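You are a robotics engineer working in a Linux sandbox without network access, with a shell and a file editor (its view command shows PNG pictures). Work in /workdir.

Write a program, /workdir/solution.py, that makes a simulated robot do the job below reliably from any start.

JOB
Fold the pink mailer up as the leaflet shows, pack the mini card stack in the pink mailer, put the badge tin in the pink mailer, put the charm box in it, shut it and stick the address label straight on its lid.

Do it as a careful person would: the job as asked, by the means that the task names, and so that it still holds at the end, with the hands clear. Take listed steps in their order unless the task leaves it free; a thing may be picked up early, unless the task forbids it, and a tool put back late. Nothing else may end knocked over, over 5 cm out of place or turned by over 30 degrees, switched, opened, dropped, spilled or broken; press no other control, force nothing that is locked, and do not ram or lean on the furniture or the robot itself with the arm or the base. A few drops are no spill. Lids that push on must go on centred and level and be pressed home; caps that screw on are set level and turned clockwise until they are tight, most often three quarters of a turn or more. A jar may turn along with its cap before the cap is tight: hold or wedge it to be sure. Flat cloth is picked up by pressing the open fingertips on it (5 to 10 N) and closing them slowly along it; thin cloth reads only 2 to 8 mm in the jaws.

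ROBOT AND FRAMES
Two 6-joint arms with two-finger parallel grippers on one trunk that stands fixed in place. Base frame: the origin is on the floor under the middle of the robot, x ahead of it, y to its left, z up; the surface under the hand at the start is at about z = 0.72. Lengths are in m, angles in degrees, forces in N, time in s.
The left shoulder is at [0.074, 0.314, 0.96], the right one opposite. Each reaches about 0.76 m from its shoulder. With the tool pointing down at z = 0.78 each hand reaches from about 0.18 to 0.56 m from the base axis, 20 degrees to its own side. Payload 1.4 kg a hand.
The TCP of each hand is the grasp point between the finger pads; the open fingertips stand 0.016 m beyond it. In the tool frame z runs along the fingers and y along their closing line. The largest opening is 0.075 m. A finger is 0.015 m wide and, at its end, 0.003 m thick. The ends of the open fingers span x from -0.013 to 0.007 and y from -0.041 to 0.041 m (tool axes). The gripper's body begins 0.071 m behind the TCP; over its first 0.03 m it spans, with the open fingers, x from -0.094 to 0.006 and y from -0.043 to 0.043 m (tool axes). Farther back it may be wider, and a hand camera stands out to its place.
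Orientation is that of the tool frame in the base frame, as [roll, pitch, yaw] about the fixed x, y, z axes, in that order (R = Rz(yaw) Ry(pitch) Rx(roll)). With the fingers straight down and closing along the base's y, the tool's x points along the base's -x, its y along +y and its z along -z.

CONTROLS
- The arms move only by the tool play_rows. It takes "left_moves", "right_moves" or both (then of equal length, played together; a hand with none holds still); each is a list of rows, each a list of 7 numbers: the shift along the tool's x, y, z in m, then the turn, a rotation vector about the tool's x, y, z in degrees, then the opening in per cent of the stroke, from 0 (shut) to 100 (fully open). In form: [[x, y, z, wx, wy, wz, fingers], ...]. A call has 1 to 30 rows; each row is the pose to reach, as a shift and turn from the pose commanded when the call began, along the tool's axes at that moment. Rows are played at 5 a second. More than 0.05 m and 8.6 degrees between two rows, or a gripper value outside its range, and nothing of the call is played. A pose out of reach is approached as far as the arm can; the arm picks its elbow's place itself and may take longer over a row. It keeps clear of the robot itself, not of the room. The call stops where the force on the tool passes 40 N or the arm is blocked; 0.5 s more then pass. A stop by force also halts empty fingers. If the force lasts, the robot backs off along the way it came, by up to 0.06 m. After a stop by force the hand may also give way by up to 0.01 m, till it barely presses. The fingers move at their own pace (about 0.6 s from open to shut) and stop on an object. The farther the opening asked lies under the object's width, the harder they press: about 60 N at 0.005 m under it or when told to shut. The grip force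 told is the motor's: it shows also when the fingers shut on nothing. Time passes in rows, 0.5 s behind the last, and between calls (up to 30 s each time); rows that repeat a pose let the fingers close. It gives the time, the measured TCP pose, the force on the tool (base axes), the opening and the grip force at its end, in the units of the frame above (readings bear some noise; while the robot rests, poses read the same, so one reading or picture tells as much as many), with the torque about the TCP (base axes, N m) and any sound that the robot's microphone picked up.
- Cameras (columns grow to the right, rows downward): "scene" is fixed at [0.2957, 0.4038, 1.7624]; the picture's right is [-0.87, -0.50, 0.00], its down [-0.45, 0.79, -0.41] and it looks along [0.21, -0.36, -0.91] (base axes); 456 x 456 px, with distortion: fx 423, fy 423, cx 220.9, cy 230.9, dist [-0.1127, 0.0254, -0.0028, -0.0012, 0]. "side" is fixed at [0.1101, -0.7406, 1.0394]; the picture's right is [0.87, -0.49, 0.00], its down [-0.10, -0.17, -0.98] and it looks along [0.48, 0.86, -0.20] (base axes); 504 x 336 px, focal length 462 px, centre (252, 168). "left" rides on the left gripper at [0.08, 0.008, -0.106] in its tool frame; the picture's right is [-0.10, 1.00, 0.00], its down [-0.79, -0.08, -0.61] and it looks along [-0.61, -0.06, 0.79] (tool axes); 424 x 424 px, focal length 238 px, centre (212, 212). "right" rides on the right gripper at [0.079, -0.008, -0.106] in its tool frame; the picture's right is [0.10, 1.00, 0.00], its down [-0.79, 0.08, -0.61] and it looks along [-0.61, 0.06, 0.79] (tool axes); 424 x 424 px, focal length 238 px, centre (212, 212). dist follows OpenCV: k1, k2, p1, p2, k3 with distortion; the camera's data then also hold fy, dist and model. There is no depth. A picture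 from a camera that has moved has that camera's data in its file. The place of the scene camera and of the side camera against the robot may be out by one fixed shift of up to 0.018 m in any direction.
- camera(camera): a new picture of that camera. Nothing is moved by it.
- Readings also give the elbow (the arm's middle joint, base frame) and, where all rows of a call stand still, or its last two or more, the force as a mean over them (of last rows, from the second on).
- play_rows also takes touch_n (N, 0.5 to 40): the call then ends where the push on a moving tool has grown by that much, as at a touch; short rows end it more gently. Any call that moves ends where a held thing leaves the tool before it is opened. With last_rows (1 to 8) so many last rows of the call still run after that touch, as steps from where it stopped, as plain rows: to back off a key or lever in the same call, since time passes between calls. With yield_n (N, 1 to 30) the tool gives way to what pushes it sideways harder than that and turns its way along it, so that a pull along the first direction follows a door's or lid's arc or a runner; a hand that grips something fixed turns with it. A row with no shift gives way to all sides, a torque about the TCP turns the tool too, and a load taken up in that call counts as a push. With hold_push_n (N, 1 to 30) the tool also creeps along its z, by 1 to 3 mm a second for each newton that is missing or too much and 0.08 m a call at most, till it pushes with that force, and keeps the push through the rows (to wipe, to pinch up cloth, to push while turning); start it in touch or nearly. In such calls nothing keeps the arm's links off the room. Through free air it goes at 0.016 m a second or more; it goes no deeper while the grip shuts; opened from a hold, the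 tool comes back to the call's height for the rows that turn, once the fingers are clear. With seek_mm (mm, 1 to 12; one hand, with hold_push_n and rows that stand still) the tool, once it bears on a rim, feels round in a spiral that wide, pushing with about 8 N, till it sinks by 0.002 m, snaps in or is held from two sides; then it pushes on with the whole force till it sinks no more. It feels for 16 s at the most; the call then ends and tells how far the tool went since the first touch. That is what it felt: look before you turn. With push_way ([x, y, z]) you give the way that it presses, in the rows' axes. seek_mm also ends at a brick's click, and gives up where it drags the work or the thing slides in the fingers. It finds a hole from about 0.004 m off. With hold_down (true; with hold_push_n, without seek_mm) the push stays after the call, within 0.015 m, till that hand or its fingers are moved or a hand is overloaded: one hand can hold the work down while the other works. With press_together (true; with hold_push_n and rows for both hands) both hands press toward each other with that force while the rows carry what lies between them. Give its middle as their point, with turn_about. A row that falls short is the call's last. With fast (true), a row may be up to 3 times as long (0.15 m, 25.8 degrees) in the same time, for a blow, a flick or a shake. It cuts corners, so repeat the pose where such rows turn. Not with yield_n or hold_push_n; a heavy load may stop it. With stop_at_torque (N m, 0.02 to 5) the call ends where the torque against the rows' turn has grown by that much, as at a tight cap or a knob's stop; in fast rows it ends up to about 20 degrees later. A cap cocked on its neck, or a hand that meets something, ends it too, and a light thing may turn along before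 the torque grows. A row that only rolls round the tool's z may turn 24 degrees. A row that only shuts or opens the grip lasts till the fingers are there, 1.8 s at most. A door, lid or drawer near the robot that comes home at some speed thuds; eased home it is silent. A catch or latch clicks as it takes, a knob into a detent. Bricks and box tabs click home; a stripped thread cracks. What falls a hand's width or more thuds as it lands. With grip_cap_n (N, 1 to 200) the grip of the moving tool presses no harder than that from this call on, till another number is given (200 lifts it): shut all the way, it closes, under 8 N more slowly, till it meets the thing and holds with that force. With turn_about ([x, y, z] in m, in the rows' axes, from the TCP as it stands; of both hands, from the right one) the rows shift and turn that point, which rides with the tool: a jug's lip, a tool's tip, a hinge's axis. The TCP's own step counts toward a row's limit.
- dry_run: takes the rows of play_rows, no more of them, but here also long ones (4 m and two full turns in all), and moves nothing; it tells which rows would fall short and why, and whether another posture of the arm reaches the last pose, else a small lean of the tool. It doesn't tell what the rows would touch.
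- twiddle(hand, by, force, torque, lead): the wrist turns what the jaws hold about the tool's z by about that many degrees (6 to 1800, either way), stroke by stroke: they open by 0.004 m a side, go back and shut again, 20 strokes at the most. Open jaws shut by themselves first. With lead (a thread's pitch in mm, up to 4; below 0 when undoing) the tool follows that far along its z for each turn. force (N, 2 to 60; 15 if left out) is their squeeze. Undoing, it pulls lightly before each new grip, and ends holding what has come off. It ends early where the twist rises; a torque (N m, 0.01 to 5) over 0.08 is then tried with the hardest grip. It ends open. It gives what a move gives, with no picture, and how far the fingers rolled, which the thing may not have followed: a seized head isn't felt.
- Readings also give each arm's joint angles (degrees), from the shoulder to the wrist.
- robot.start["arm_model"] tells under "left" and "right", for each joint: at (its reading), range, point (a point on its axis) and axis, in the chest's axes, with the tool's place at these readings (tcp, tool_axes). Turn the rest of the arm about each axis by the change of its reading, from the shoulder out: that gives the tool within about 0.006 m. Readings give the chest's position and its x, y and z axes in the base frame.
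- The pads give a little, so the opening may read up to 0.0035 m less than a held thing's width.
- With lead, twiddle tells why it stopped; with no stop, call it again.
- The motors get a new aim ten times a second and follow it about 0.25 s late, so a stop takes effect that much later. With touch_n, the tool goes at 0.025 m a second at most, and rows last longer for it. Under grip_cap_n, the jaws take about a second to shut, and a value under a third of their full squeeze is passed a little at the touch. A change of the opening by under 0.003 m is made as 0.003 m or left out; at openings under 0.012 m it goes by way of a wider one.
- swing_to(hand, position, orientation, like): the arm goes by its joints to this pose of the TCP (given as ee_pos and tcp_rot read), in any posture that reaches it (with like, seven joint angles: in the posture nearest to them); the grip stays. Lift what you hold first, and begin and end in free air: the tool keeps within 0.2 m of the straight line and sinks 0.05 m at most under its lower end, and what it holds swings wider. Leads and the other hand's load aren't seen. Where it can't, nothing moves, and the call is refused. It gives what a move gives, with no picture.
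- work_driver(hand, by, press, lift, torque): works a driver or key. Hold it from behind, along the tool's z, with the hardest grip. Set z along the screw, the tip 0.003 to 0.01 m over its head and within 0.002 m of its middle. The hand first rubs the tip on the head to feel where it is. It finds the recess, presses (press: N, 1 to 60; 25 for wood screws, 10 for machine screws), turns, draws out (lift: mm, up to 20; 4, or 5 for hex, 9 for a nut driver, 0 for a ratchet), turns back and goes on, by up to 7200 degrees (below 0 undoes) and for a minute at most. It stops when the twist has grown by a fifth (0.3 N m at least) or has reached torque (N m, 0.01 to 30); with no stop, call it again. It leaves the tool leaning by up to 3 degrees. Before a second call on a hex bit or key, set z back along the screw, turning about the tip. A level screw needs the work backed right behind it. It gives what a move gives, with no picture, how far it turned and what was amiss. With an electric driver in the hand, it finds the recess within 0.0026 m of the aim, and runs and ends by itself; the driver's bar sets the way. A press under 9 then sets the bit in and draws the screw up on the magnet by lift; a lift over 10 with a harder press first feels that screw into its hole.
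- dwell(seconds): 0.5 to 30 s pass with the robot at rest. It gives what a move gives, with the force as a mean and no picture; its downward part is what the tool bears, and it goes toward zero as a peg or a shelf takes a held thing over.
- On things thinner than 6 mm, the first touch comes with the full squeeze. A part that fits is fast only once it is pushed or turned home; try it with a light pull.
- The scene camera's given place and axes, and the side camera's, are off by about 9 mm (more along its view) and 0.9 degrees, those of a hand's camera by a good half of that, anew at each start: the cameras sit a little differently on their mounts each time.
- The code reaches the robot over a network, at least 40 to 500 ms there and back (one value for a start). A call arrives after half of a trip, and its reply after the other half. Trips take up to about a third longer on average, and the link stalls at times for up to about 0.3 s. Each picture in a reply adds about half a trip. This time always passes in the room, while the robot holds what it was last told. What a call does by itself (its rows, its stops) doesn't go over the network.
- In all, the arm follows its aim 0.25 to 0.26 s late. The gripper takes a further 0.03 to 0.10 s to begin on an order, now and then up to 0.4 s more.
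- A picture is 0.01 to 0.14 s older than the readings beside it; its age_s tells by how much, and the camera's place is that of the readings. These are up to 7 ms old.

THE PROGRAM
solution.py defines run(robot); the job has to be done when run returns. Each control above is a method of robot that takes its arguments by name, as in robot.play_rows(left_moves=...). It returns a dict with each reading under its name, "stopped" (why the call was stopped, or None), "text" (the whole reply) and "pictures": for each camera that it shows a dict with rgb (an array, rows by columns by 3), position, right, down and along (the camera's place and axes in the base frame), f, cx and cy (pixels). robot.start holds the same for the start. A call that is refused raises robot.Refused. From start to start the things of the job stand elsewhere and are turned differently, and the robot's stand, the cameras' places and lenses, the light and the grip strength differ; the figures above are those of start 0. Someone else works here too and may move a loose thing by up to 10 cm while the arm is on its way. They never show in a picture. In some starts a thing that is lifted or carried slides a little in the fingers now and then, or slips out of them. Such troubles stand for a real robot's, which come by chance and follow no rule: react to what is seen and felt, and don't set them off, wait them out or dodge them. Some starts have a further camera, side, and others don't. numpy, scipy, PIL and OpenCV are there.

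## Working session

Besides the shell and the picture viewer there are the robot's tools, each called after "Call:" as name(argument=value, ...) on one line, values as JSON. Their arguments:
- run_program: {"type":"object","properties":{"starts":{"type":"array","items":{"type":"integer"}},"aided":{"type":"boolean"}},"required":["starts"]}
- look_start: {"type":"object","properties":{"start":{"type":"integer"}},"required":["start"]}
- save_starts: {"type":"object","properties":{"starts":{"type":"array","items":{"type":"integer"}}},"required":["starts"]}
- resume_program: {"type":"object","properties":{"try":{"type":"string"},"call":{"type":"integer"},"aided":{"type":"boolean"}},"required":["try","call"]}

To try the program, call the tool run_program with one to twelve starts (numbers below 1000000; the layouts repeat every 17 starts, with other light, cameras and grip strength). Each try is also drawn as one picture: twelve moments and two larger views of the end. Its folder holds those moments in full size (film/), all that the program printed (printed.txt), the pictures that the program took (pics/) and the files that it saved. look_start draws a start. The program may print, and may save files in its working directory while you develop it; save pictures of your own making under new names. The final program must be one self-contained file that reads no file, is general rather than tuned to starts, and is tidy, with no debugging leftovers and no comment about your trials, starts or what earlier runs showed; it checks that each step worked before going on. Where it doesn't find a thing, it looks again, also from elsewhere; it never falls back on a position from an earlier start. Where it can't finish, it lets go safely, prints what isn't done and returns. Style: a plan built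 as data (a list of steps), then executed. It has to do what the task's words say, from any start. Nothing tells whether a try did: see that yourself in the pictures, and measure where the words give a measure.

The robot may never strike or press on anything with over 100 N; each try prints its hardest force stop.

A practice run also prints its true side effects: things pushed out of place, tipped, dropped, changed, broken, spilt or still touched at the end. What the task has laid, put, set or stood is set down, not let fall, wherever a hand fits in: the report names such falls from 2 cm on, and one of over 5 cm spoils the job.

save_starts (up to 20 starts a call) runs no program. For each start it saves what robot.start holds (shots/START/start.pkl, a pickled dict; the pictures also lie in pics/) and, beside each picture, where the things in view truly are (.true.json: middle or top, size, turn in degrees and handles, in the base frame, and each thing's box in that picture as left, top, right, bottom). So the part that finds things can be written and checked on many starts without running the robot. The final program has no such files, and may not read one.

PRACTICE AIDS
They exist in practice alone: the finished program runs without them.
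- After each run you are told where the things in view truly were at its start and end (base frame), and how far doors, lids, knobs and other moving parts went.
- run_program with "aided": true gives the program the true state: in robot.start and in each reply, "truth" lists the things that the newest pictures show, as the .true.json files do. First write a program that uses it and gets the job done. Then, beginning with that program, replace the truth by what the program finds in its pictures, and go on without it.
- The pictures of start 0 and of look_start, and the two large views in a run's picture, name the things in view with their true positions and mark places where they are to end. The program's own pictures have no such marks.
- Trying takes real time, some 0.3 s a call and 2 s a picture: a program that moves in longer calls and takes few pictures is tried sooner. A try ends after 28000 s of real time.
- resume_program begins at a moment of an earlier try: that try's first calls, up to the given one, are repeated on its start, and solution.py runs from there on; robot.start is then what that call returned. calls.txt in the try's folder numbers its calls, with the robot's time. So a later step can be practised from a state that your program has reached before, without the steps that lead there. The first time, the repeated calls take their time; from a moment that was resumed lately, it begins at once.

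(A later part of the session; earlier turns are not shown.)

```bash
cd /workdir; cat src/f_fold.py
```

```text
# ---------------------------------------------------------------- folding

Work = namedtuple("Work", "effort side stages pin mailer")
EASY, HARD = 35.0, 90.0
ASKEW, SQUARE = flat_pose(395, -65, 30), flat_pose(400, -50, 4)


def settled(angle, seconds=0.0):
    """The angle that a crease springs back to after it was held at this one."""
    return max(angle - 7, 0) * (0.63 - 0.13 * np.exp(-seconds / 12))


def resistance(panel, angle, rest):
    """The moment that it takes to fold a panel to an angle from the one that it rests at."""
    outline = PANELS[panel].outline
    return STIFF * 0.017 * np.ptp(outline[outline[:, 0] == 0, 1]) * (angle - max(rest, settled(angle)))


STIFF = 1.0


def chain(side, outer=0.0, bend=0.0):
    """Hinge angles of a side's outer wall, wall top and inner wall."""
    return {f"{SIDE[side]} outer wall": outer, f"{SIDE[side]} wall top": bend / 2, f"{SIDE[side]} inner wall": bend / 2}


def fingertip(finger=0, opening=0.0):
    """The end of one finger (+1 or -1 along the closing line) or of both, in the tool's frame."""
    return FINGERTIP + vec(0, finger * (opening / 2 + 1.5), 0)


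def touching(attitudes, frame, panel, out, along, edge):
    """Poses in which the shut fingers lie against a panel's outer face with their tips at a spot, and how far off the face these are.

    Fingers that meet the panel's free edge first do so as far from their tips as the spot lies from that edge.
    """
    if edge:
        axis = attitudes[:, :3, 2] @ frame[:3, :3]
        slant = np.clip(atan(-axis[:, 2], -axis[:, 0]), 0, 90) * (axis[:, 2] < 0)
        out = out + (PANELS[panel].outline[:, 0].max() - out) * (1 - cos(slant)) + 4 * sin(slant)
    poses = placed(attitudes, (frame @ shift(out, along))[..., :3, 3])
    centres, radii = gripper_balls(0, 0)
    own = BEHIND_TIP[:len(radii)] < 65
    local = apply(inv(frame) @ poses, centres[own])
    offs = np.where(beside(panel, local) < radii[own], radii[own] + local[..., 2], 0).clip(0)
    off, webs = offs.max(-1), centres[own, 0] < -10
    return shift(*np.outer(-frame[:3, 2], off + CARD / 2)) @ poses, np.where(offs[:, webs].max(-1) > offs[:, ~webs].max(-1), np.inf, off)


def skimming(attitudes, point, finger=0, opening=0.0):
    """Poses with a fingertip over this point and the finger's lowest part at its height."""
    poses = placed(attitudes, point, fingertip(finger, opening))
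    centres, radii = gripper_balls(opening, 0)
    end = (BEHIND_TIP[:len(radii)] < 12) & (finger * centres[:, 1] >= 0)
    return shift(z=point[2] - (apply(poses, centres[end])[..., 2] - radii[end]).min(-1)) @ poses


def aside(mailer, side, poses):
    """A cost that keeps a hand's body on its own side of the mailer."""
    return np.maximum(200 - side * apply(inv(mailer.pose) @ poses, vec(-30, 0, -130))[..., 1], 0) / 100


def lying(mailer):
    return {name: frame for name, frame in mailer.frames().items() if frame[2, 2] > cos(4) and frame[2, 3] < TABLE + 12}


def off_card(mailer, poses):
    """An infinite cost for poses in which the fingertips are not well on a panel that lies on the table."""
    off = np.min([beside(name, apply(inv(frame) @ poses, FINGERTIP)) for name, frame in lying(mailer).items()], axis=0)
    return np.where(off > -6, np.inf, 0)


def pinning(mailer, spots, force):
    """A stage in which the shut fingers pin the card to the table at one of some spots, given in the mailer's frame."""
    attitudes = flat_pose(0, 0, heading_of(mailer.pose), 0) @ ATTITUDES[-ATTITUDES[:, 2, 2] > cos(50)]
    down = np.concatenate([skimming(attitudes, apply(mailer.pose, vec(*spot, CARD))) for spot in spots])
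    return Stage(down, 0, mailer, tuple(lying(mailer)), off_card(mailer, down) + 8 * (1 + down[:, 2, 2]), wrench(-force * UP), ALONE)


def pinning_base(mailer, spots, force=20.0):
    """Like `pinning`, but the nearer to the middle of the base, the better."""
    pin = pinning(mailer, spots, force)
    return pin._replace(cost=pin.cost + ((apply(inv(mailer.pose) @ pin.poses, FINGERTIP)[:, :2] / (16, 28)) ** 2).sum(1))


def standoff(pin):
    """Where a hand sets out from to hold the mailer."""
    return pin.poses @ shift(z=-85 if pin.opening else -60)


def holding(cell, side, pin, work):
    """Of the ways in which a hand can hold the mailer, one that leaves room for the other hand's coming work."""
    pin = pin._replace(cost=pin.cost + 3 * aside(cell.mailer, side, pin.poses))
    stages = [pin, Stage(standoff(pin), pin.opening, cell.mailer, other=ALONE)]
    stages += [pin._replace(mailer=stage.mailer, other=posture(cell, -side, stage)) for stage in work[::-1]]
    return cell.choose(side, stages)[0]


def posture(cell, side, stage):
    return cell.arms[side].solve(stage.poses)[0], stage.opening, stage.force


def plan_work(cell, side, stages, alike=0, pins=None):
    """Choose one hand's way through some stages and, if it is to do so, how the other hand holds the mailer meanwhile."""
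    stages, pin = [stage._replace(other=ALONE) for stage in stages], None
    for _ in range(2):
        way = picks(stages, cell.thread(side, stages, alike))
        effort = cell.effort
        if pins is None:
            break
        pin = holding(cell, -side, pins, way)
        effort += cell.effort
        if cell.effort < 16:
            break
        stages = [stage._replace(other=posture(cell, -side, pin)) for stage in stages]
    return Work(effort, side, way, pin, cell.mailer)


def easiest(planner, options):
    """Some work, planned with whichever of these options makes it easiest; None if none makes it possible."""
    works = []
    for option in options:
        with suppress(Trouble):
            works.append(planner(option))
        if works and works[-1].effort < EASY:
            break
    return min(works, key=lambda work: work.effort, default=None)


def following(cell, stages, planned):
    """Stages moved along with the mailer, which stood at `planned` when they were made."""
    motion = cell.mailer.pose @ inv(planned.pose)
    if np.linalg.norm(apply(motion, planned.pose[:3, 3]) - planned.pose[:3, 3]) > 20 or abs(heading_of(motion)) > 8:
        raise Trouble("the mailer has moved")
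    return [stage._replace(poses=motion @ stage.poses, mailer=stage.mailer.folded({}, motion @ stage.mailer.pose)) for stage in stages]


def hold(cell, side, stage):
    """Come down on the mailer along the fingers, shut them and stay pressed on it."""
    cell.travel(side, standoff(stage), stage.opening)
    look(cell, side)
    down = following(cell, [stage], stage.mailer)[0].poses
    rows = cell.track(side, [Way(shift(z=8) @ down)], 12)
    rows += cell.track(side, [Way(down)] + [Way(None, 0)] * 4 * bool(stage.opening) + [Way(None, None, stage.force)], 4, rows)
    cell.play({side: rows})


def lift_off(cell, side, opening=None, distance=60):
    """Take the push away, open the fingers and back off, as nearly along them as there is room."""
    arm = cell.arms[side]
    if opening:
        cell.move(side, Way(None), Way(None, opening), rest=1, grip_cap_n=200)
    swerves = np.stack(grid((0, -0.4, 0.4), (0, -0.4, 0.4), (0, 0.6, 3)), 1)
    ways, cost = distance * unit(swerves - arm.target[:3, 2]), np.minimum(np.linalg.norm(swerves, axis=1), 1) * 8
    for share in (0.2, 0.5, 1):
        joints, room = arm.solve(shift(*share * ways.T) @ arm.target)
        short = np.minimum([room - 3, *cell.margins(side, joints, Stage(None, arm.grip, cell.mailer)).values()], 0)
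        cost += (short ** 2).sum(0) / 4 + 1000 * (room < 0)
    cell.move(side, Way(None), Way(shift(*ways[cost.argmin()]) @ arm.target), pace=15)


def begin(cell, work):
    """Bring the hands to the start of some work; gives its stages, fitted to where the mailer is then seen."""
    cell.park(work.side if work.pin else -work.side)
    if work.pin:
        hold(cell, -work.side, work.pin)
    cell.travel(work.side, following(cell, work.stages, work.mailer)[0].poses, work.stages[0].opening)
    look(cell, work.side)
    return following(cell, work.stages, work.mailer)


def between(start, goal, share):
    """A pose on the table part of the way from one to another."""
    return flat_pose(*(start + (goal - start) * share)[:2, 3], heading_of(start) + wrap(heading_of(goal) - heading_of(start)) * share)


def remoteness(start, goal):
    """How far one pose on the table is from another, counting a degree as three millimetres."""
    return np.linalg.norm(np.r_[(goal - start)[:2, 3], 3 * wrap(heading_of(goal) - heading_of(start))])


def drawn(mailer, spot, goal):
    """How near to a goal one pull at a spot brings the flat mailer; off its middle, a pull also turns it."""
    lever = np.subtract(spot, (53, 0))
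    spin = vec(-lever[1], lever[0]) / (lever @ lever + 21000)
    rates = np.vstack([np.eye(2) + np.outer((spot[1], -spot[0]), spin), 3 * np.degrees(spin)])
    wanted = inv(mailer.pose) @ goal
    pull = np.linalg.lstsq(rates, np.r_[wanted[:2, 3], 3 * heading_of(wanted)], rcond=None)[0]
    return mailer.pose @ flat_pose(*rates @ pull * (1, 1, 1 / 3) * min(1, 70 / np.linalg.norm(pull)), z=0)


def dragging(mailer, spot, goal):
    """Stages in which the shut fingertips press on the card and draw it along; they slip on it by most of its way."""
    pull = apply(inv(mailer.pose) @ goal, vec(*spot, 0)) - vec(*spot, 0)
    down = pinning(mailer, [spot - 0.4 * pull[:2]], 4.0)
    way, stages = mailer.pose[:3, :3] @ (1.8 * pull + 6 * unit(pull)), []
    for share in (0, 0.5, 1):
        state, poses = mailer.folded({}, between(mailer.pose, goal, share)), shift(*share * way) @ down.poses
        stages.append(down._replace(poses=poses, mailer=state, cost=3 * down.cost + (off_card(state, poses) if share == 1 else 0)))
    above = [stage._replace(poses=shift(z=height) @ stage.poses, force=FREE, cost=0.0)
             for stage, height in ((stages[0], 60), (stages[0], 8), (stages[0], 0), (stages[-1], 60))]
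    return above[:3] + stages + above[3:]


def gripping(frame, out, along, tilt, flip):
    """Poses that grip a panel with the fingertips at a spot, from its free edge, turned by `tilt` in its plane."""
    return frame @ shift(out, along) @ turn(2, tilt) @ turn(1, -90) @ turn(2, 90 * flip) @ shift(*-FINGERTIP)


def towing(mailer, goal):
    """Stages in which the fingers take the standing front wall and carry the mailer by it."""
    along, tilt, flip = grid((-40, -25, 25, 40), range(-45, 46, 15), (1, -1))
    stages = []
    for share, out, opening, lift in ((0, 95, 40, 0), (0, 40, 40, 0), (0, 40, 0, 0), (0, 40, 0, 3), (0.5, 40, 0, 3), (1, 40, 0, 3),
                                      (1, 40, 0, 0), (1, 40, 40, 0), (1, 95, 40, 0)):
        state = mailer.folded({}, between(mailer.pose, goal, share))
        poses = shift(z=lift) @ gripping(state.frames()["front wall"], out, along, tilt, flip)
        stages.append(Stage(poses, opening, state, ("front wall",), (tilt / 45) ** 2 + (along / 40) ** 2 / 3))
    return stages


def next_stroke(cell, goal):
    """The work that brings the mailer nearest to a goal in one go; None if there is none that brings it much nearer."""
    mailer, far = cell.mailer, remoteness(cell.mailer.pose, goal)
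    if mailer.angles["front wall"] > 60:
        strokes = [(None, between(mailer.pose, goal, share * min(1, 200 / far))) for share in (1, 0.6, 0.3)]
    else:
        spots = [(0, 0), (83, 0), (165, 0), (235, 0)] + [(0, side * y) for side in SIDE for y in (60, 120, 180)]
        strokes = [(spot, between(mailer.pose, drawn(mailer, spot, goal), share)) for spot in spots for share in (1, 0.6)]
    crowded = crowding(cell, mailer)
    left = [remoteness(aim, goal) + max(crowding(cell, mailer.folded({}, aim)) - crowded - 25, 0) / 4 for _, aim in strokes]
    best, least = None, far - 8
    for remains, (spot, aim) in sorted(zip(left, strokes), key=lambda pair: pair[0]):
        for side in SIDE if remains < least else ():
            with suppress(Trouble):
                stages = dragging(mailer, spot, aim) if spot else towing(mailer, aim)
                work = plan_work(cell, side, stages, len(stages) - 1)
                cost = remains + work.effort / 3 + np.linalg.norm((cell.arms[side].target - work.stages[0].poses)[:3, 3]) / 100
                best, least = (work, cost) if cost < least else (best, least)
    return best


def slide(cell, goal):
    """Bring the mailer as near to a place on the table as the hands can, stroke by stroke."""
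    for _ in range(10):
        say("   slide", round(remoteness(cell.mailer.pose, goal)), six_of(inv(goal) @ cell.mailer.pose)[[0, 1, 5]])
        work = remoteness(cell.mailer.pose, goal) > 20 and next_stroke(cell, goal)
        if not work:
            return
        stages = begin(cell, work)
        rows = cell.track(work.side, ways_of(stages[1:2]), 12)
        rows += cell.track(work.side, ways_of(stages[2:4]), 4, rows)
        rows += cell.track(work.side, ways_of(stages[4:]), 10, rows)
        cell.play({work.side: rows})
        cell.mailer = stages[-1].mailer
        look(cell, work.side, moved=40)


def crowding(cell, mailer):
    """A cost for the mailer's being too near other things, or over the table's edge."""
    corners = np.concatenate([apply(frame, np.c_[outline, np.zeros(len(outline))]) for name, frame in mailer.frames().items()
                              for ends in [PANELS[name].outline] for outline in (ends, (ends + np.roll(ends, 1, 0)) / 2)])
    gaps = [block.distance(corners).min() - (35 if name == "address label" else 15) for name, block in cell.blocks.items()]
    worked = [mailer.point(name, 70, 0) for name in ("front wall", "left inner wall", "right inner wall")]
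    gaps.append(apply(inv(cell.places["table's edge"]), worked)[:, 0].min() - 10)
    return (np.minimum(gaps, 0) ** 2).sum() / 4


def good_places(cell, best):
    """Places that the mailer has room in, those first that are nearest to the best one and to where it is."""
    poses = flat_pose(*grid(range(325, 446, 15), range(-230, 91, 20), range(-20, 41, 5)))
    costs = np.array([(remoteness(best, pose) / 25) ** 2 + remoteness(cell.mailer.pose, pose) / 40
                      + crowding(cell, cell.mailer.folded({}, pose)) for pose in poses])
    chosen = []
    for i in np.argsort(costs):
        if costs[i] < costs.min() + 45 and all(remoteness(pose, poses[i]) > 32 for pose in chosen):
            chosen.append(poses[i])
    return chosen


def arranged(cell, planner, sides):
    """Some work, planned; if the arms cannot do it well where the mailer stands, it is first slid to where they can."""
    mailer, work = cell.mailer, easiest(planner, sides)
    best, least = None, work.effort - EASY if work else np.inf
    for pose in good_places(cell, cell.station)[:40] if least > HARD - EASY else ():
        cell.mailer = mailer.folded({}, pose)
        elsewhere = easiest(planner, sides)
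        if elsewhere and elsewhere.effort < least:
            best, least = pose, elsewhere.effort
        if least < EASY:
            break
    cell.mailer = mailer
< truncated lines 293-345 >
...ry a flat panel up, again and again, until it stays open by an angle."""
    side = arranged(cell, lambda side: plan_work(cell, side, prying(cell.mailer, panel, alongs, pin, rock), 8), sides).side
    cell.park(-side)
    variant = cell.thread(side, prying(cell.mailer, panel, alongs, pin, rock), 8)
    cell.travel(side, picks(prying(cell.mailer, panel, alongs, pin, rock), variant)[0].poses, OPEN)
    before, dip = 0, 2
    for attempt in range(tries + 1):
        cell.follow(side, picks(prying(cell.mailer, panel, alongs, pin, rock), variant)[1:2], pace=12)
        look(cell, side, [span(panel, 0, 35)] * (attempt > 0))
        if cell.mailer.angles[panel] >= least or attempt == tries:
            break
        if attempt and cell.mailer.angles[panel] < before + 3:
            pin, squeeze, dip = min(pin + 3, 22), min(squeeze + 3, 15), min(dip + 1, 4)
        before = cell.mailer.angles[panel]
        work = picks(prying(cell.mailer, panel, alongs, pin, rock, dip), variant)
        cell.follow(side, work[2:3], pace=5)
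        correction = level(cell, side, work[3])
        work = [stage._replace(poses=correction @ stage.poses) for stage in work]
        cell.follow(side, work[3:4], pace=5)
        cell.move(side, Way(None, work[4].opening, work[4].force), pace=9, grip_cap_n=squeeze)
        cell.trace("in %.0f %.0f" % (work[4].opening, squeeze), side)
        cell.follow(side, work[5:7], pace=pace, fast=pace > 9, rest=1)
        cell.trace("up", side, SIDE[side])
        cell.follow(side, work[7:8], pace=3, grip_cap_n=200)
        cell.follow(side, work[8:], pace=12)
    cell.follow(side, picks(prying(cell.mailer, panel, alongs, pin, rock), variant)[:1], pace=15)
    if cell.mailer.angles[panel] < least:
        raise Trouble(f"the {panel} does not come up")


def paging(mailer, side, top):
    """Stages that take the lid by a wing and turn it over like a page; the card may swivel in the fingers."""
    wall, wing = "back wall", f"{SIDE[side]} lid wing"
    tilt, bend, flip = grid(range(-50, 51, 10), range(0, 50, 8), (1, -1))
    start, ajar = mailer.angles[wall], mailer.angles[wing]

    def stage(angle, opening=0.0):
        state = mailer.folded({wall: angle, "lid": 0})
        poses = gripping(state.frames()["lid"] @ PANELS[wing].hinge @ turn(1, -bend), 28, -side * 52, side * tilt, flip)
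        return Stage(poses, opening, state, (wing, "lid"), (bend / 25) ** 2 + (tilt / 50) ** 2)

    taken = stage(start, 24)
    entry = placed(taken.poses, mailer.point(wing, 60, -side * 56) + vec(0, 0, max(20 - ajar, 0) / 3))
    return ([taken._replace(poses=shift(z=30) @ entry, touches=()), taken._replace(poses=entry), taken]
            + [stage(angle) for angle in np.linspace(start, top, 13)])


def raise_back_wall(cell, side, top=126, seconds=28):
    wall, spots = "back wall", [(x, -side * 55) for x in (-38, -26)]
    work = begin(cell, arranged(cell, lambda side: plan_work(cell, side, paging(cell.mailer, side, top), 3, pinning_base(cell.mailer, spots, 22)), [side]))
    cell.follow(side, work[:3], pace=7)
    cell.trace("at", side, SIDE[side])
    cell.move(side, Way(None, 0), rest=1, grip_cap_n=200)
    cell.trace("grip", side, "scene")
    cell.follow(side, work[3:9], pace=14)
    cell.trace("turn", side, "scene")
    cell.follow(side, work[9:], pace=14)
    cell.trace("turn", side, "scene")
    back, rest = eased(cell, work, wall, seconds)
    cell.follow(side, back, pace=14)
    cell.trace("back", side, "scene")
    cell.mailer = cell.mailer.folded({wall: rest})
    lift_off(cell, side, 50)
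    lift_off(cell, -side)
    look(cell, -side, [span(wall, 50, 110), span("lid", -10, 40)])


def swinging(mailer, top):
    """Stages in which the fingers grip the front wall from its top edge and swing it up, pressing the mailer down by it."""
    wall, rest = "front wall", mailer.angles["front wall"]
    along, tilt, flip = grid((-68, -50, -32, 32, 50, 68), range(-70, 71, 10), (1, -1))
    start = max(rest, 36)

    def stage(angle, opening=0.0, force=4.0):
        state = mailer.folded({wall: angle})
        poses = gripping(state.frames()[wall], 44, along, tilt, flip)
        return Stage(poses, opening, state, (wall, "left front ear", "right front ear"), (tilt / 60) ** 2 + (along / 60) ** 2, wrench(-force * UP))

    around = stage(start, 30 + 1.1 * (start - rest), 0)._replace(mailer=mailer)
    return [around._replace(poses=around.poses @ shift(z=-55)), around] + [stage(angle) for angle in np.linspace(start, top, 9)]


def swing_front_wall(cell, top=105, seconds=6):
    planned = arranged(cell, lambda side: plan_work(cell, side, swinging(cell.mailer, top), 10), (RIGHT, LEFT))
    side, work = planned.side, begin(cell, planned)
    cell.follow(side, work[:2], pace=6)
    cell.trace("at", side, SIDE[side])
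    cell.move(side, Way(None, 0), rest=1, grip_cap_n=200)
    cell.trace("grip", side, "scene")
    cell.follow(side, work[2:], pace=9)
    cell.trace("turn", side, "scene")
    back, rest = eased(cell, work[2:], "front wall", seconds)
    cell.follow(side, back, pace=12)
    cell.mailer = cell.mailer.folded({"front wall": rest})
    lift_off(cell, side, 34)
    look(cell, side, [span("front wall", 25, 100)])


def pushing(state, side, panel, spot, rest, lengthwise=0.0, edge=False):
    """A stage in which the shut fingers push a panel round from its outer face, and with a force toward its hinge."""
    frame = state.frames()[panel]
    poses, off = touching(flat_pose(0, 0, heading_of(state.pose), 0) @ ATTITUDES, frame, panel, *spot, edge)
    force = frame[:3, :3] @ vec(-lengthwise, 0, resistance(panel, state.angles[panel], rest) / spot[0])
    return Stage(poses, 0, state, (), np.where(off > 17, np.inf, (off / 7) ** 2 + aside(state, side, poses)), wrench(force))


def straddling(state, point, toward, lean, opening, touches, nods, finger=1):
    """A stage with the leading (1) or the trailing (-1) fingertip at a point; the hand may nod about the line through both."""
    nod, flip = grid(nods, (90, -90))
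    poses = shift(*point) @ turn(2, heading_of(state.pose) + toward) @ turn(1, -lean) @ shift(-finger * opening / 2, 0, 5 * np.abs(sin(nod))) @ turn(0, nod) @ attitude(flip)
    return Stage(poses @ shift(*-FINGERTIP), opening, state, touches, (nod / 40) ** 2)


def coming_up(mailer, stage, away):
    """Two stages that bring the fingers in beside where they begin to push."""
    return [Stage(shift(*away) @ stage.poses @ shift(z=-back), 0, mailer) for back in (60, 0)]


def carrying_over(mailer, side, end, top):
    """Stages in which the shut fingers get behind the front or the back wall and carry it over the base.

    Toward the end the lid may lean on the hand that holds the base.
    """
    wall = f"{END[end]} wall"
    rest, push = mailer.angles[wall], []
    for angle in np.linspace(rest + 2, top, int((top - rest) / 13) + 1):
        state = mailer.folded({wall: angle, "lid": mailer.angles["lid"] - max(angle - 122, 0) * (end == BACK)})
        spot = np.interp(angle, (60, 120), (50, 48)), -side * np.interp(angle, (45, 90), (60, 40)) if end == FRONT else side * 66
        push.append(pushing(state, side, wall, spot, rest, np.interp(angle, (45, 70), (1.5, 0)), end == FRONT))
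    return coming_up(mailer, push[0], 16 * end * mailer.pose[:3, 0]) + push


def chain_angles(mailer, side):
    """How far a side's outer wall is raised, and how far its inner wall is bent against it."""
    outer, top, inner = (mailer.angles[name] for name in chain(side))
    return outer, top + inner


def hoisting(mailer, side):
    """Stages in which the fingers grip a side's inner wall and draw the outer wall up by it, against the ears."""
    outer, _, inner = chain(side)
    raised, bent = chain_angles(mailer, side)
    along, tilt, flip = grid((-24, 0, 24), range(-70, 71, 10), (1, -1))
    start = max(bent, 58 - raised)

    def stage(angle, bend, opening=0.0):
        state = mailer.folded(chain(side, angle, bend))
        frames = state.frames()
        return Stage(gripping(frames[inner], 36, along, tilt, flip), opening, state, (inner,), (tilt / 50) ** 2 + (along / 30) ** 2,
                     wrench(frames[outer][:3, 2] * resistance(outer, angle, raised) / WALL_HEIGHT))

    centred = stage(raised, start, 36)._replace(force=FREE)
    under = shift(*-max(60 * sin(start - bent) - 6, 0) * centred.mailer.frames()[inner][:3, 2]) @ centred.poses
    return ([Stage(under @ shift(z=-back), 36, mailer, (inner,)) for back in (50, 0)] + [centred]
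            + [stage(raised, bend) for bend in np.linspace(start, 100 - raised, 3)] + [stage(angle, 100 - angle) for angle in np.linspace(raised, 86, 7)[1:]])


def side_pins(mailer, side):
    return pinning_base(mailer, [(x, -side * y) for x in (-20, -6, 8) for y in (8, 26, 44)])


def hoist(cell, side, seconds=8):
    outer, _, inner = chain(side)
    work = begin(cell, arranged(cell, lambda side: plan_work(cell, side, hoisting(cell.mailer, side), 11, side_pins(cell.mailer, side)), [side]))
    cell.follow(side, work[:3], pace=6)
    cell.trace("at", side, SIDE[side])
    cell.move(side, Way(None, 0), rest=1, grip_cap_n=200)
    cell.trace("grip", side, "scene")
    cell.follow(side, work[3:6], pace=9)
    cell.trace("turn", side, "scene")
    cell.follow(side, work[6:], pace=9)
    cell.trace("turn", side, "scene")
    back, rest = eased(cell, work[5:], outer, seconds)
    cell.follow(side, back[:-1], pace=12)
    cell.mailer = cell.mailer.folded(chain(side, rest, 48))
    lift_off(cell, side, 40)
    lift_off(cell, -side)
    look(cell, side, [[chain(side, angle, bend) for angle in range(0, 80, 6) for bend in range(15, 70, 10)]])


def rolling(mailer, side):
    """Stages in which one finger pushes a side's inner wall over the ears, the other gets behind the outer wall, and both pinch."""
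    outer, _, inner = chain(side)
    raised, bent = chain_angles(mailer, side)
    touches = carried_by(outer) + [f"{SIDE[side]} {end} ear" for end in END.values()]

    def stage(angle, bend, out, lean, opening, force):
        state = mailer.folded(chain(side, angle, bend))
        poses = straddling(state, state.point(inner, out, side * 16, -CARD / 2), -side * 90, lean, opening, touches, range(-52, 53, 4))
        return poses._replace(force=wrench(force * state.frames()[inner][:3, 2]))

    push = [stage(raised + share * (T0 - raised), bend, R0, max(112 - raised - bend, 12), 12 + 56 * share ** 2, share)
            for share in (0, 0.3, 0.6, 1) for bend in [bent + share * max(94 - bent, 8)]]
    pinch = [stage(*values) for values in ((T0, max(94, bent + 8), R0, 42, 68, 1), (68, max(100, bent + 8), R0 + 1, 40, R0 + 10, 1), (78, 112, R0 + 2, 24, R0 + 3, 1),
                                           (86, 140, 40, 5, 33, 0), (90, 170, 36, 0, 15, 0))]
    clear = shift(*-14 * mailer.frames()[inner][:3, 2]) @ push[0].poses
    return [Stage(clear @ shift(z=-back), 12, mailer) for back in (50, 0)] + push + pinch


def roll_in(cell, side):
    cell.sounds = []
    work = begin(cell, arranged(cell, lambda side: plan_work(cell, side, rolling(cell.mailer, side), 2, side_pins(cell.mailer, side)), [side]))
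    cell.follow(side, work[:2], pace=9)
    cell.trace("in", side, SIDE[side])
    for i in (2, 4, 6, 7, 9):
        cell.follow(side, work[i:i + 1 + (i != 6)], pace=8)
        cell.trace("roll", side, "scene")
    for squeeze in (8, 25, 60):
        cell.move(side, Way(None, 0), rest=5, grip_cap_n=squeeze)
        cell.trace("pinch", side, "scene")
        if cell.sounds: break
    grip = cell.arms[side].target
    for tag, way in (("down", Way(grip, None, wrench(-12 * UP))), ("rock", Way(grip @ about(FINGERTIP, turn(0, 9)))),
                     ("rock", Way(grip @ about(FINGERTIP, turn(0, -9))))):
        if not cell.sounds:
            cell.move(side, way, rest=2, pace=4)
            cell.trace(tag, side, "scene")
            cell.move(side, Way(grip), pace=4)
    if not cell.sounds:
        cell.move(side, Way(None, 22), Way(shift(z=-12) @ cell.arms[side].target), rest=1, pace=4, grip_cap_n=200)
        cell.trace("deeper", side, SIDE[side])
        cell.move(side, Way(None, 0), rest=6)
        cell.trace("pinch", side, "scene")
    cell.sounds = []
    cell.mailer = work[-1].mailer
    cell.move(side, Way(None, 26), rest=1, grip_cap_n=200)
    cell.trace("open", side, SIDE[side])
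    lift_off(cell, side)
    lift_off(cell, -side)
    cell.park(side); cell.park(-side)
    look(cell, None, [[chain(side, 90, 180)] + [chain(side, outer, bend) for outer in range(20, 80, 5) for bend in range(20, 121, 10)]])
    cell.trace("end", None, "scene")
    if chain_angles(cell.mailer, side)[1] < 160:
        raise Trouble(f"the {SIDE[side]} wall has sprung open")


def stepwise(cell, side, stages, **options):
    if not STEP: return cell.follow(side, stages, **options)
    for stage in stages:
        cell.follow(side, [stage], **options); cell.trace("F%.1f" % np.linalg.norm(stage.force[:3]), side, "scene")


STEP = 0
R0, T0 = 32, 60


def carry_over(cell, end, top=146, seconds=10):
    wall = f"{END[end]} wall"
    spots = vec((12, 20), (12, 42), (24, 25), (24, 48), (33, 52))
    planned = arranged(cell, lambda side: plan_work(cell, side, carrying_over(cell.mailer, side, end, top), 2,
                                                    pinning_base(cell.mailer, spots * (-end, -side))), (end, -end))
    side, work = planned.side, begin(cell, planned)
    cell.follow(side, work[:2], pace=9)
    cell.trace("in", side)
    stepwise(cell, side, work[2:], pace=8)
    back, rest = eased(cell, work, wall, seconds)
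    cell.trace("held", side, "scene")
    cell.follow(side, back, pace=12)
    cell.mailer = cell.mailer.folded({wall: rest})
    lift_off(cell, side)
    lift_off(cell, -side)
    look(cell, None, [span(wall, 50, 110)])


def turning_in(mailer, side, flap, spot, top):
    """Stages in which the shut fingers push an ear or a wing round toward the inside."""
    rest = mailer.angles[flap]
    push = [pushing(mailer.folded({flap: angle}), side, flap, spot, rest) for angle in np.linspace(rest + 2, top, int((top - rest) / 16) + 2)]
    return coming_up(mailer, push[0], -14 * mailer.frames()[flap][:3, 2] + 4 * UP) + push


def fold_ear(cell, side, end, top=140, seconds=3):
    ear, spots = f"{SIDE[side]} {END[end]} ear", [(x, -side * y) for x in (-16, 0, 16) for y in (15, 42)]
    work = begin(cell, arranged(cell, lambda side: plan_work(cell, side, turning_in(cell.mailer, side, ear, (34, -side * end * 17), top), 2,
                                                             pinning_base(cell.mailer, spots, 22)), [side]))
    cell.follow(side, work[:2], pace=9)
    cell.trace("in", side, SIDE[side])
    stepwise(cell, side, work[2:], pace=9)
    back, rest = eased(cell, work, ear, seconds)
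    cell.trace("held", side, "scene")
    cell.follow(side, back, pace=12)
    cell.mailer = cell.mailer.folded({ear: rest})
    lift_off(cell, side)
    lift_off(cell, -side)
    look(cell, -side, [span(ear, 40, 120)])
```

```bash
cd /workdir; sed -n 290,348p src/f_fold.py; cat src/a_geom.py
```

```text
        if least < EASY:
            break
    cell.mailer = mailer
    if best is not None:
        slide(cell, best)
        work = easiest(planner, sides)
    if work is None:
        raise Trouble("the arms cannot get at the work")
    return work


def eased(cell, work, hinge, seconds):
    """Keep a panel at the end of its way for a while; gives the stages that let it spring back, and where it will rest."""
    cell.wait(seconds)
    rest = settled(work[-1].mailer.angles[hinge], seconds + 2)
    back = [(stage, stage.mailer.angles[hinge]) for stage in work[-2::-1] if stage.mailer.angles[hinge] > rest - 14]
    return [stage._replace(force=stage.force * np.clip((angle - rest) / (angle - settled(angle)), 0, 1)) for stage, angle in back], rest


def prying(mailer, panel, alongs, pin, rock=32, dip=2):
    """Stages in which one finger pins the card behind a crease while the other grips the panel's edge and takes it up."""
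    reach, start = PANELS[panel].outline[:, 0].max(), mailer.angles[panel]
    hinge = mailer.folded({panel: 0}).frames()[panel]
    fin, along, nod = grid((90, -90), alongs, range(-40, 41, 10))
    behind = min(OPEN - reach - 1, 16)

    def stage(tilt, gripped=False, height=0.0, force=pin, share=1.0):
        angle = start + max(tilt, 0) * (1 + behind / reach) * gripped
        width = reach * cos(angle - tilt) + behind * cos(tilt) - 3 if gripped else OPEN
        pivot = hinge @ shift(-behind, along, CARD / 2 + height)
        poses = pivot @ turn(1, -tilt) @ shift(width / 2 + 3, 0, 6 * np.abs(sin(nod))) @ turn(0, nod) @ attitude(fin) @ shift(*-FINGERTIP)
        load = wrench(-force * UP, share * (pivot[:, :3, 3] - apply(poses, FINGERTIP)))
        return Stage(poses, reach * cos(start) - 7 if gripped else OPEN, mailer.folded({panel: angle}), (panel, PANELS[panel].parent),
                     np.abs(nod) / 30, load)

    return ([stage(-2, height=height, force=0) for height in (45, 18, 0)] + [stage(-2, share=0), stage(-dip, True, share=0.6)]
            + [stage(tilt, True) for tilt in (rock / 2, rock)] + [stage(rock), stage(rock / 2, height=25, force=0)])


def level(cell, side, stage):
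    """Press both open fingertips down; tells how the planned poses must be moved to lie as the fingers found the work."""
    arm, correction = cell.arms[side], np.eye(4)
    ends = [fingertip(finger, stage.opening) for finger in (1, -1)]
    for _ in range(2):
        cell.move(side, Way(correction @ stage.poses, None, stage.force), pace=4)
        planned = apply(stage.poses, ends)
        rise = apply(arm.pose, ends)[:, 2] - planned[:, 2]
        line = planned[0] - planned[1]
        tilt = unit(np.cross(line, UP)) * atan(rise[0] - rise[1], np.linalg.norm(line))
        correction = shift(z=rise.mean()) @ about(planned.mean(0), pose_of(np.r_[0, 0, 0, tilt]))
        say("   level", rise)
    return correction


def pry(cell, panel, sides, alongs, least, squeeze, pin, rock=34, pace=9, tries=6):
    """Pry a flat panel up, again and again, until it stays open by an angle."""
    side = arranged(cell, lambda side: plan_work(cell, side, prying(cell.mailer, panel, alongs, pin, rock), 8), sides).side
    cell.park(-side)
    variant = cell.thread(side, prying(cell.mailer, panel, alongs, pin, rock), 8)
"""Fold the pink mailer, pack it, shut it and label it.

Lengths are in millimetres, angles in degrees, forces in newtons; poses are 4 x 4 matrices.
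The mailer's own frame has x toward the lid, y to the left and z up from the table.
"""
from collections import namedtuple
from contextlib import suppress

import cv2
import numpy as np
from scipy.ndimage import map_coordinates
from scipy.optimize import least_squares
from scipy.spatial.transform import Rotation

TABLE = 720.0
CARD = 3.0
LEFT, RIGHT = 1, -1
FRONT, BACK = -1, 1
SIDE = {LEFT: "left", RIGHT: "right"}
END = {FRONT: "front", BACK: "back"}


class Trouble(Exception):
    """A step could not be carried out or did not have its effect."""


class OutOfReach(Trouble):
    """The robot ended a move to keep clear of itself or of a joint's end."""


# ---------------------------------------------------------------- geometry

def vec(*values):
    return np.array(values, float)


def sin(angle):
    return np.sin(np.radians(angle))


def cos(angle):
    return np.cos(np.radians(angle))


def atan(y, x):
    return np.degrees(np.arctan2(y, x))


def wrap(angle, period=360):
    return (angle + period / 2) % period - period / 2


def unit(v):
    return v / np.linalg.norm(v, axis=-1, keepdims=True)


def turn(axis, angle):
    """Rotation(s) about the x (0), y (1) or z (2) axis."""
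    i, j = (axis + 1) % 3, (axis + 2) % 3
    pose = np.tile(np.eye(4), np.shape(angle) + (1, 1))
    pose[..., i, i] = pose[..., j, j] = cos(angle)
    pose[..., j, i] = sin(angle)
    pose[..., i, j] = -sin(angle)
    return pose


def shift(x=0.0, y=0.0, z=0.0):
    pose = np.tile(np.eye(4), np.broadcast(x, y, z).shape + (1, 1))
    pose[..., 0, 3], pose[..., 1, 3], pose[..., 2, 3] = x, y, z
    return pose


def pose_of(six):
    """Pose from a shift and a rotation vector."""
    pose = shift(*six[:3])
    pose[:3, :3] = Rotation.from_rotvec(six[3:], degrees=True).as_matrix()
    return pose


def six_of(pose):
    return np.r_[pose[:3, 3], Rotation.from_matrix(pose[:3, :3]).as_rotvec(degrees=True)]


def apply(pose, points):
    return np.asarray(points, float) @ np.swapaxes(pose[..., :3, :3], -1, -2) + (
        pose[..., None, :3, 3] if np.ndim(points) > 1 else pose[..., :3, 3])


def about(point, rotation):
    return shift(*point) @ rotation @ shift(*-np.asarray(point, float))


def flat_pose(x, y, heading, z=TABLE):
    return shift(x, y, z) @ turn(2, heading)


def camera_pose(picture):
    pose = shift(*1000 * np.array(picture["position"]))
    pose[:3, :3] = Rotation.from_matrix(np.transpose([picture["right"], picture["down"], picture["along"]])).as_matrix()
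    return pose


def heading_of(pose):
    return atan(pose[1, 0], pose[0, 0])


def attitude(fin, toward=0.0, lean=0.0):
    """Fingers down with the gripper's body toward `fin`, then tipped by `lean` toward `toward`."""
    return turn(2, toward) @ turn(1, -np.asarray(lean)) @ turn(2, np.subtract(fin, toward)) @ turn(1, 180)


def grid(*ranges):
    """All combinations of the given values, one array for each range."""
    return [a.ravel() for a in np.meshgrid(*[np.asarray(r, float) for r in ranges], indexing="ij")]


inv = np.linalg.inv


# ---------------------------------------------------------------- the mailer

Panel = namedtuple("Panel", "parent hinge outline")
HALF_DEPTH, WALL_HEIGHT, LID_DEPTH = 51.5, 63.3, 99.8
EAR_HINGE, OUTER_HINGE, WING_HINGE = 84.9, 88.25, 77.3
CHAIN_END = 218.6


def mailer_panels():
    """Each panel's hinge on its parent, and its outline (out from the hinge, along the hinge)."""
    def strip(length, near, far=None):
        return [(0, -near), (length, -(far or near)), (length, far or near), (0, near)]

    def mirrored(outline, sign):
        return [(u, sign * v) for u, v in outline][::sign]

    ear = [(0, 3.3), (43, 3.3), (47, 7), (47, 44.8), (21.2, 59.7), (0, 59.7)]
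    wing = [(0, 0.8), (12, 5.4), (24, 11.2), (38, 23.6), (53.4, 43.6), (53.4, 73.3), (0, 92.5)]
    tuck = [(0, -72.5), (38.5, -72.5), (50.5, -67.5), (55.5, -55.5), (55.5, 55.5), (50.5, 67.5), (38.5, 72.5), (0, 72.5)]
    table = [
        ("base", None, (0, 0, 0), [(u - HALF_DEPTH, v) for u, v in strip(2 * HALF_DEPTH, OUTER_HINGE)]),
        ("front wall", "base", (-HALF_DEPTH, 0, 180), strip(62.5, EAR_HINGE)),
        ("back wall", "base", (HALF_DEPTH, 0, 0), strip(WALL_HEIGHT, EAR_HINGE)),
        ("lid", "back wall", (WALL_HEIGHT, 0, 0), strip(LID_DEPTH, WING_HINGE)),
        ("tuck flap", "lid", (LID_DEPTH, 0, 0), tuck)]
    for s, side in SIDE.items():
        table += [(f"{side} {end} ear", f"{end} wall", (0, e * s * EAR_HINGE, e * s * 90), mirrored(ear, -e * s))
                  for e, end in END.items()]
        table += [
            (f"{side} outer wall", "base", (0, s * OUTER_HINGE, s * 90), strip(63, 53)),
            (f"{side} wall top", f"{side} outer wall", (63, 0, 0), strip(7, 49)),
            (f"{side} inner wall", f"{side} wall top", (7, 0, 0), strip(60.4, 49, 46)),
            (f"{side} lid wing", "lid", (0, s * WING_HINGE, s * 90), mirrored(wing, -s))]
    return {name: Panel(parent, flat_pose(*hinge, z=0 if parent else CARD / 2), np.array(outline, float))
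            for name, parent, hinge, outline in table}


PANELS = mailer_panels()


def beside(panel, points):
    """How far points, given in a panel's frame, lie outside its outline."""
    outline = PANELS[panel].outline
    normals = unit(np.roll(outline, -1, 0) - outline)[:, ::-1] * (1, -1)
    return np.max([points[..., 0] * a + points[..., 1] * b - (a * u + b * v) for (a, b), (u, v) in zip(normals, outline)], axis=0)


class Mailer:
    """Where the mailer stands and how far each of its hinges is folded."""

    def __init__(self, pose, angles=None):
        self.pose = pose
        self.angles = {**dict.fromkeys(PANELS, 0.0), **(angles or {})}

    def folded(self, angles, pose=None):
        return Mailer(self.pose if pose is None else pose, {**self.angles, **angles})

    def frames(self):
        frames = {None: self.pose}
        for name, panel in PANELS.items():
            frames[name] = frames[panel.parent] @ panel.hinge @ turn(1, -self.angles[name])
        del frames[None]
        return frames

    def point(self, panel, out, along, above=0.0):
        """A point given on a panel; `above` counts from the card's middle toward its inner face."""
        return apply(self.frames()[panel], vec(out, along, above))

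    def distance(self, points, without=()):
        nearest = np.full(points.shape[:-1], np.inf)
        for name, frame in self.frames().items():
            if name not in without:
                local = (points - frame[:3, 3]) @ frame[:3, :3]
                nearest = np.minimum(nearest, np.hypot(np.maximum(beside(name, local), 0), local[..., 2]))
        return nearest - CARD / 2


class Block:
    """An upright box that the arms have to keep clear of."""

    def __init__(self, pose, size):
        self.pose, self.size = pose, np.asarray(size, float)

    def distance(self, points):
        beyond = np.moveaxis(np.abs((points - self.pose[:3, 3]) @ self.pose[:3, :3]) - self.size / 2, -1, 0).copy()
        return np.linalg.norm(np.maximum(beyond, 0), axis=0) + np.minimum(beyond.max(0), 0)
```

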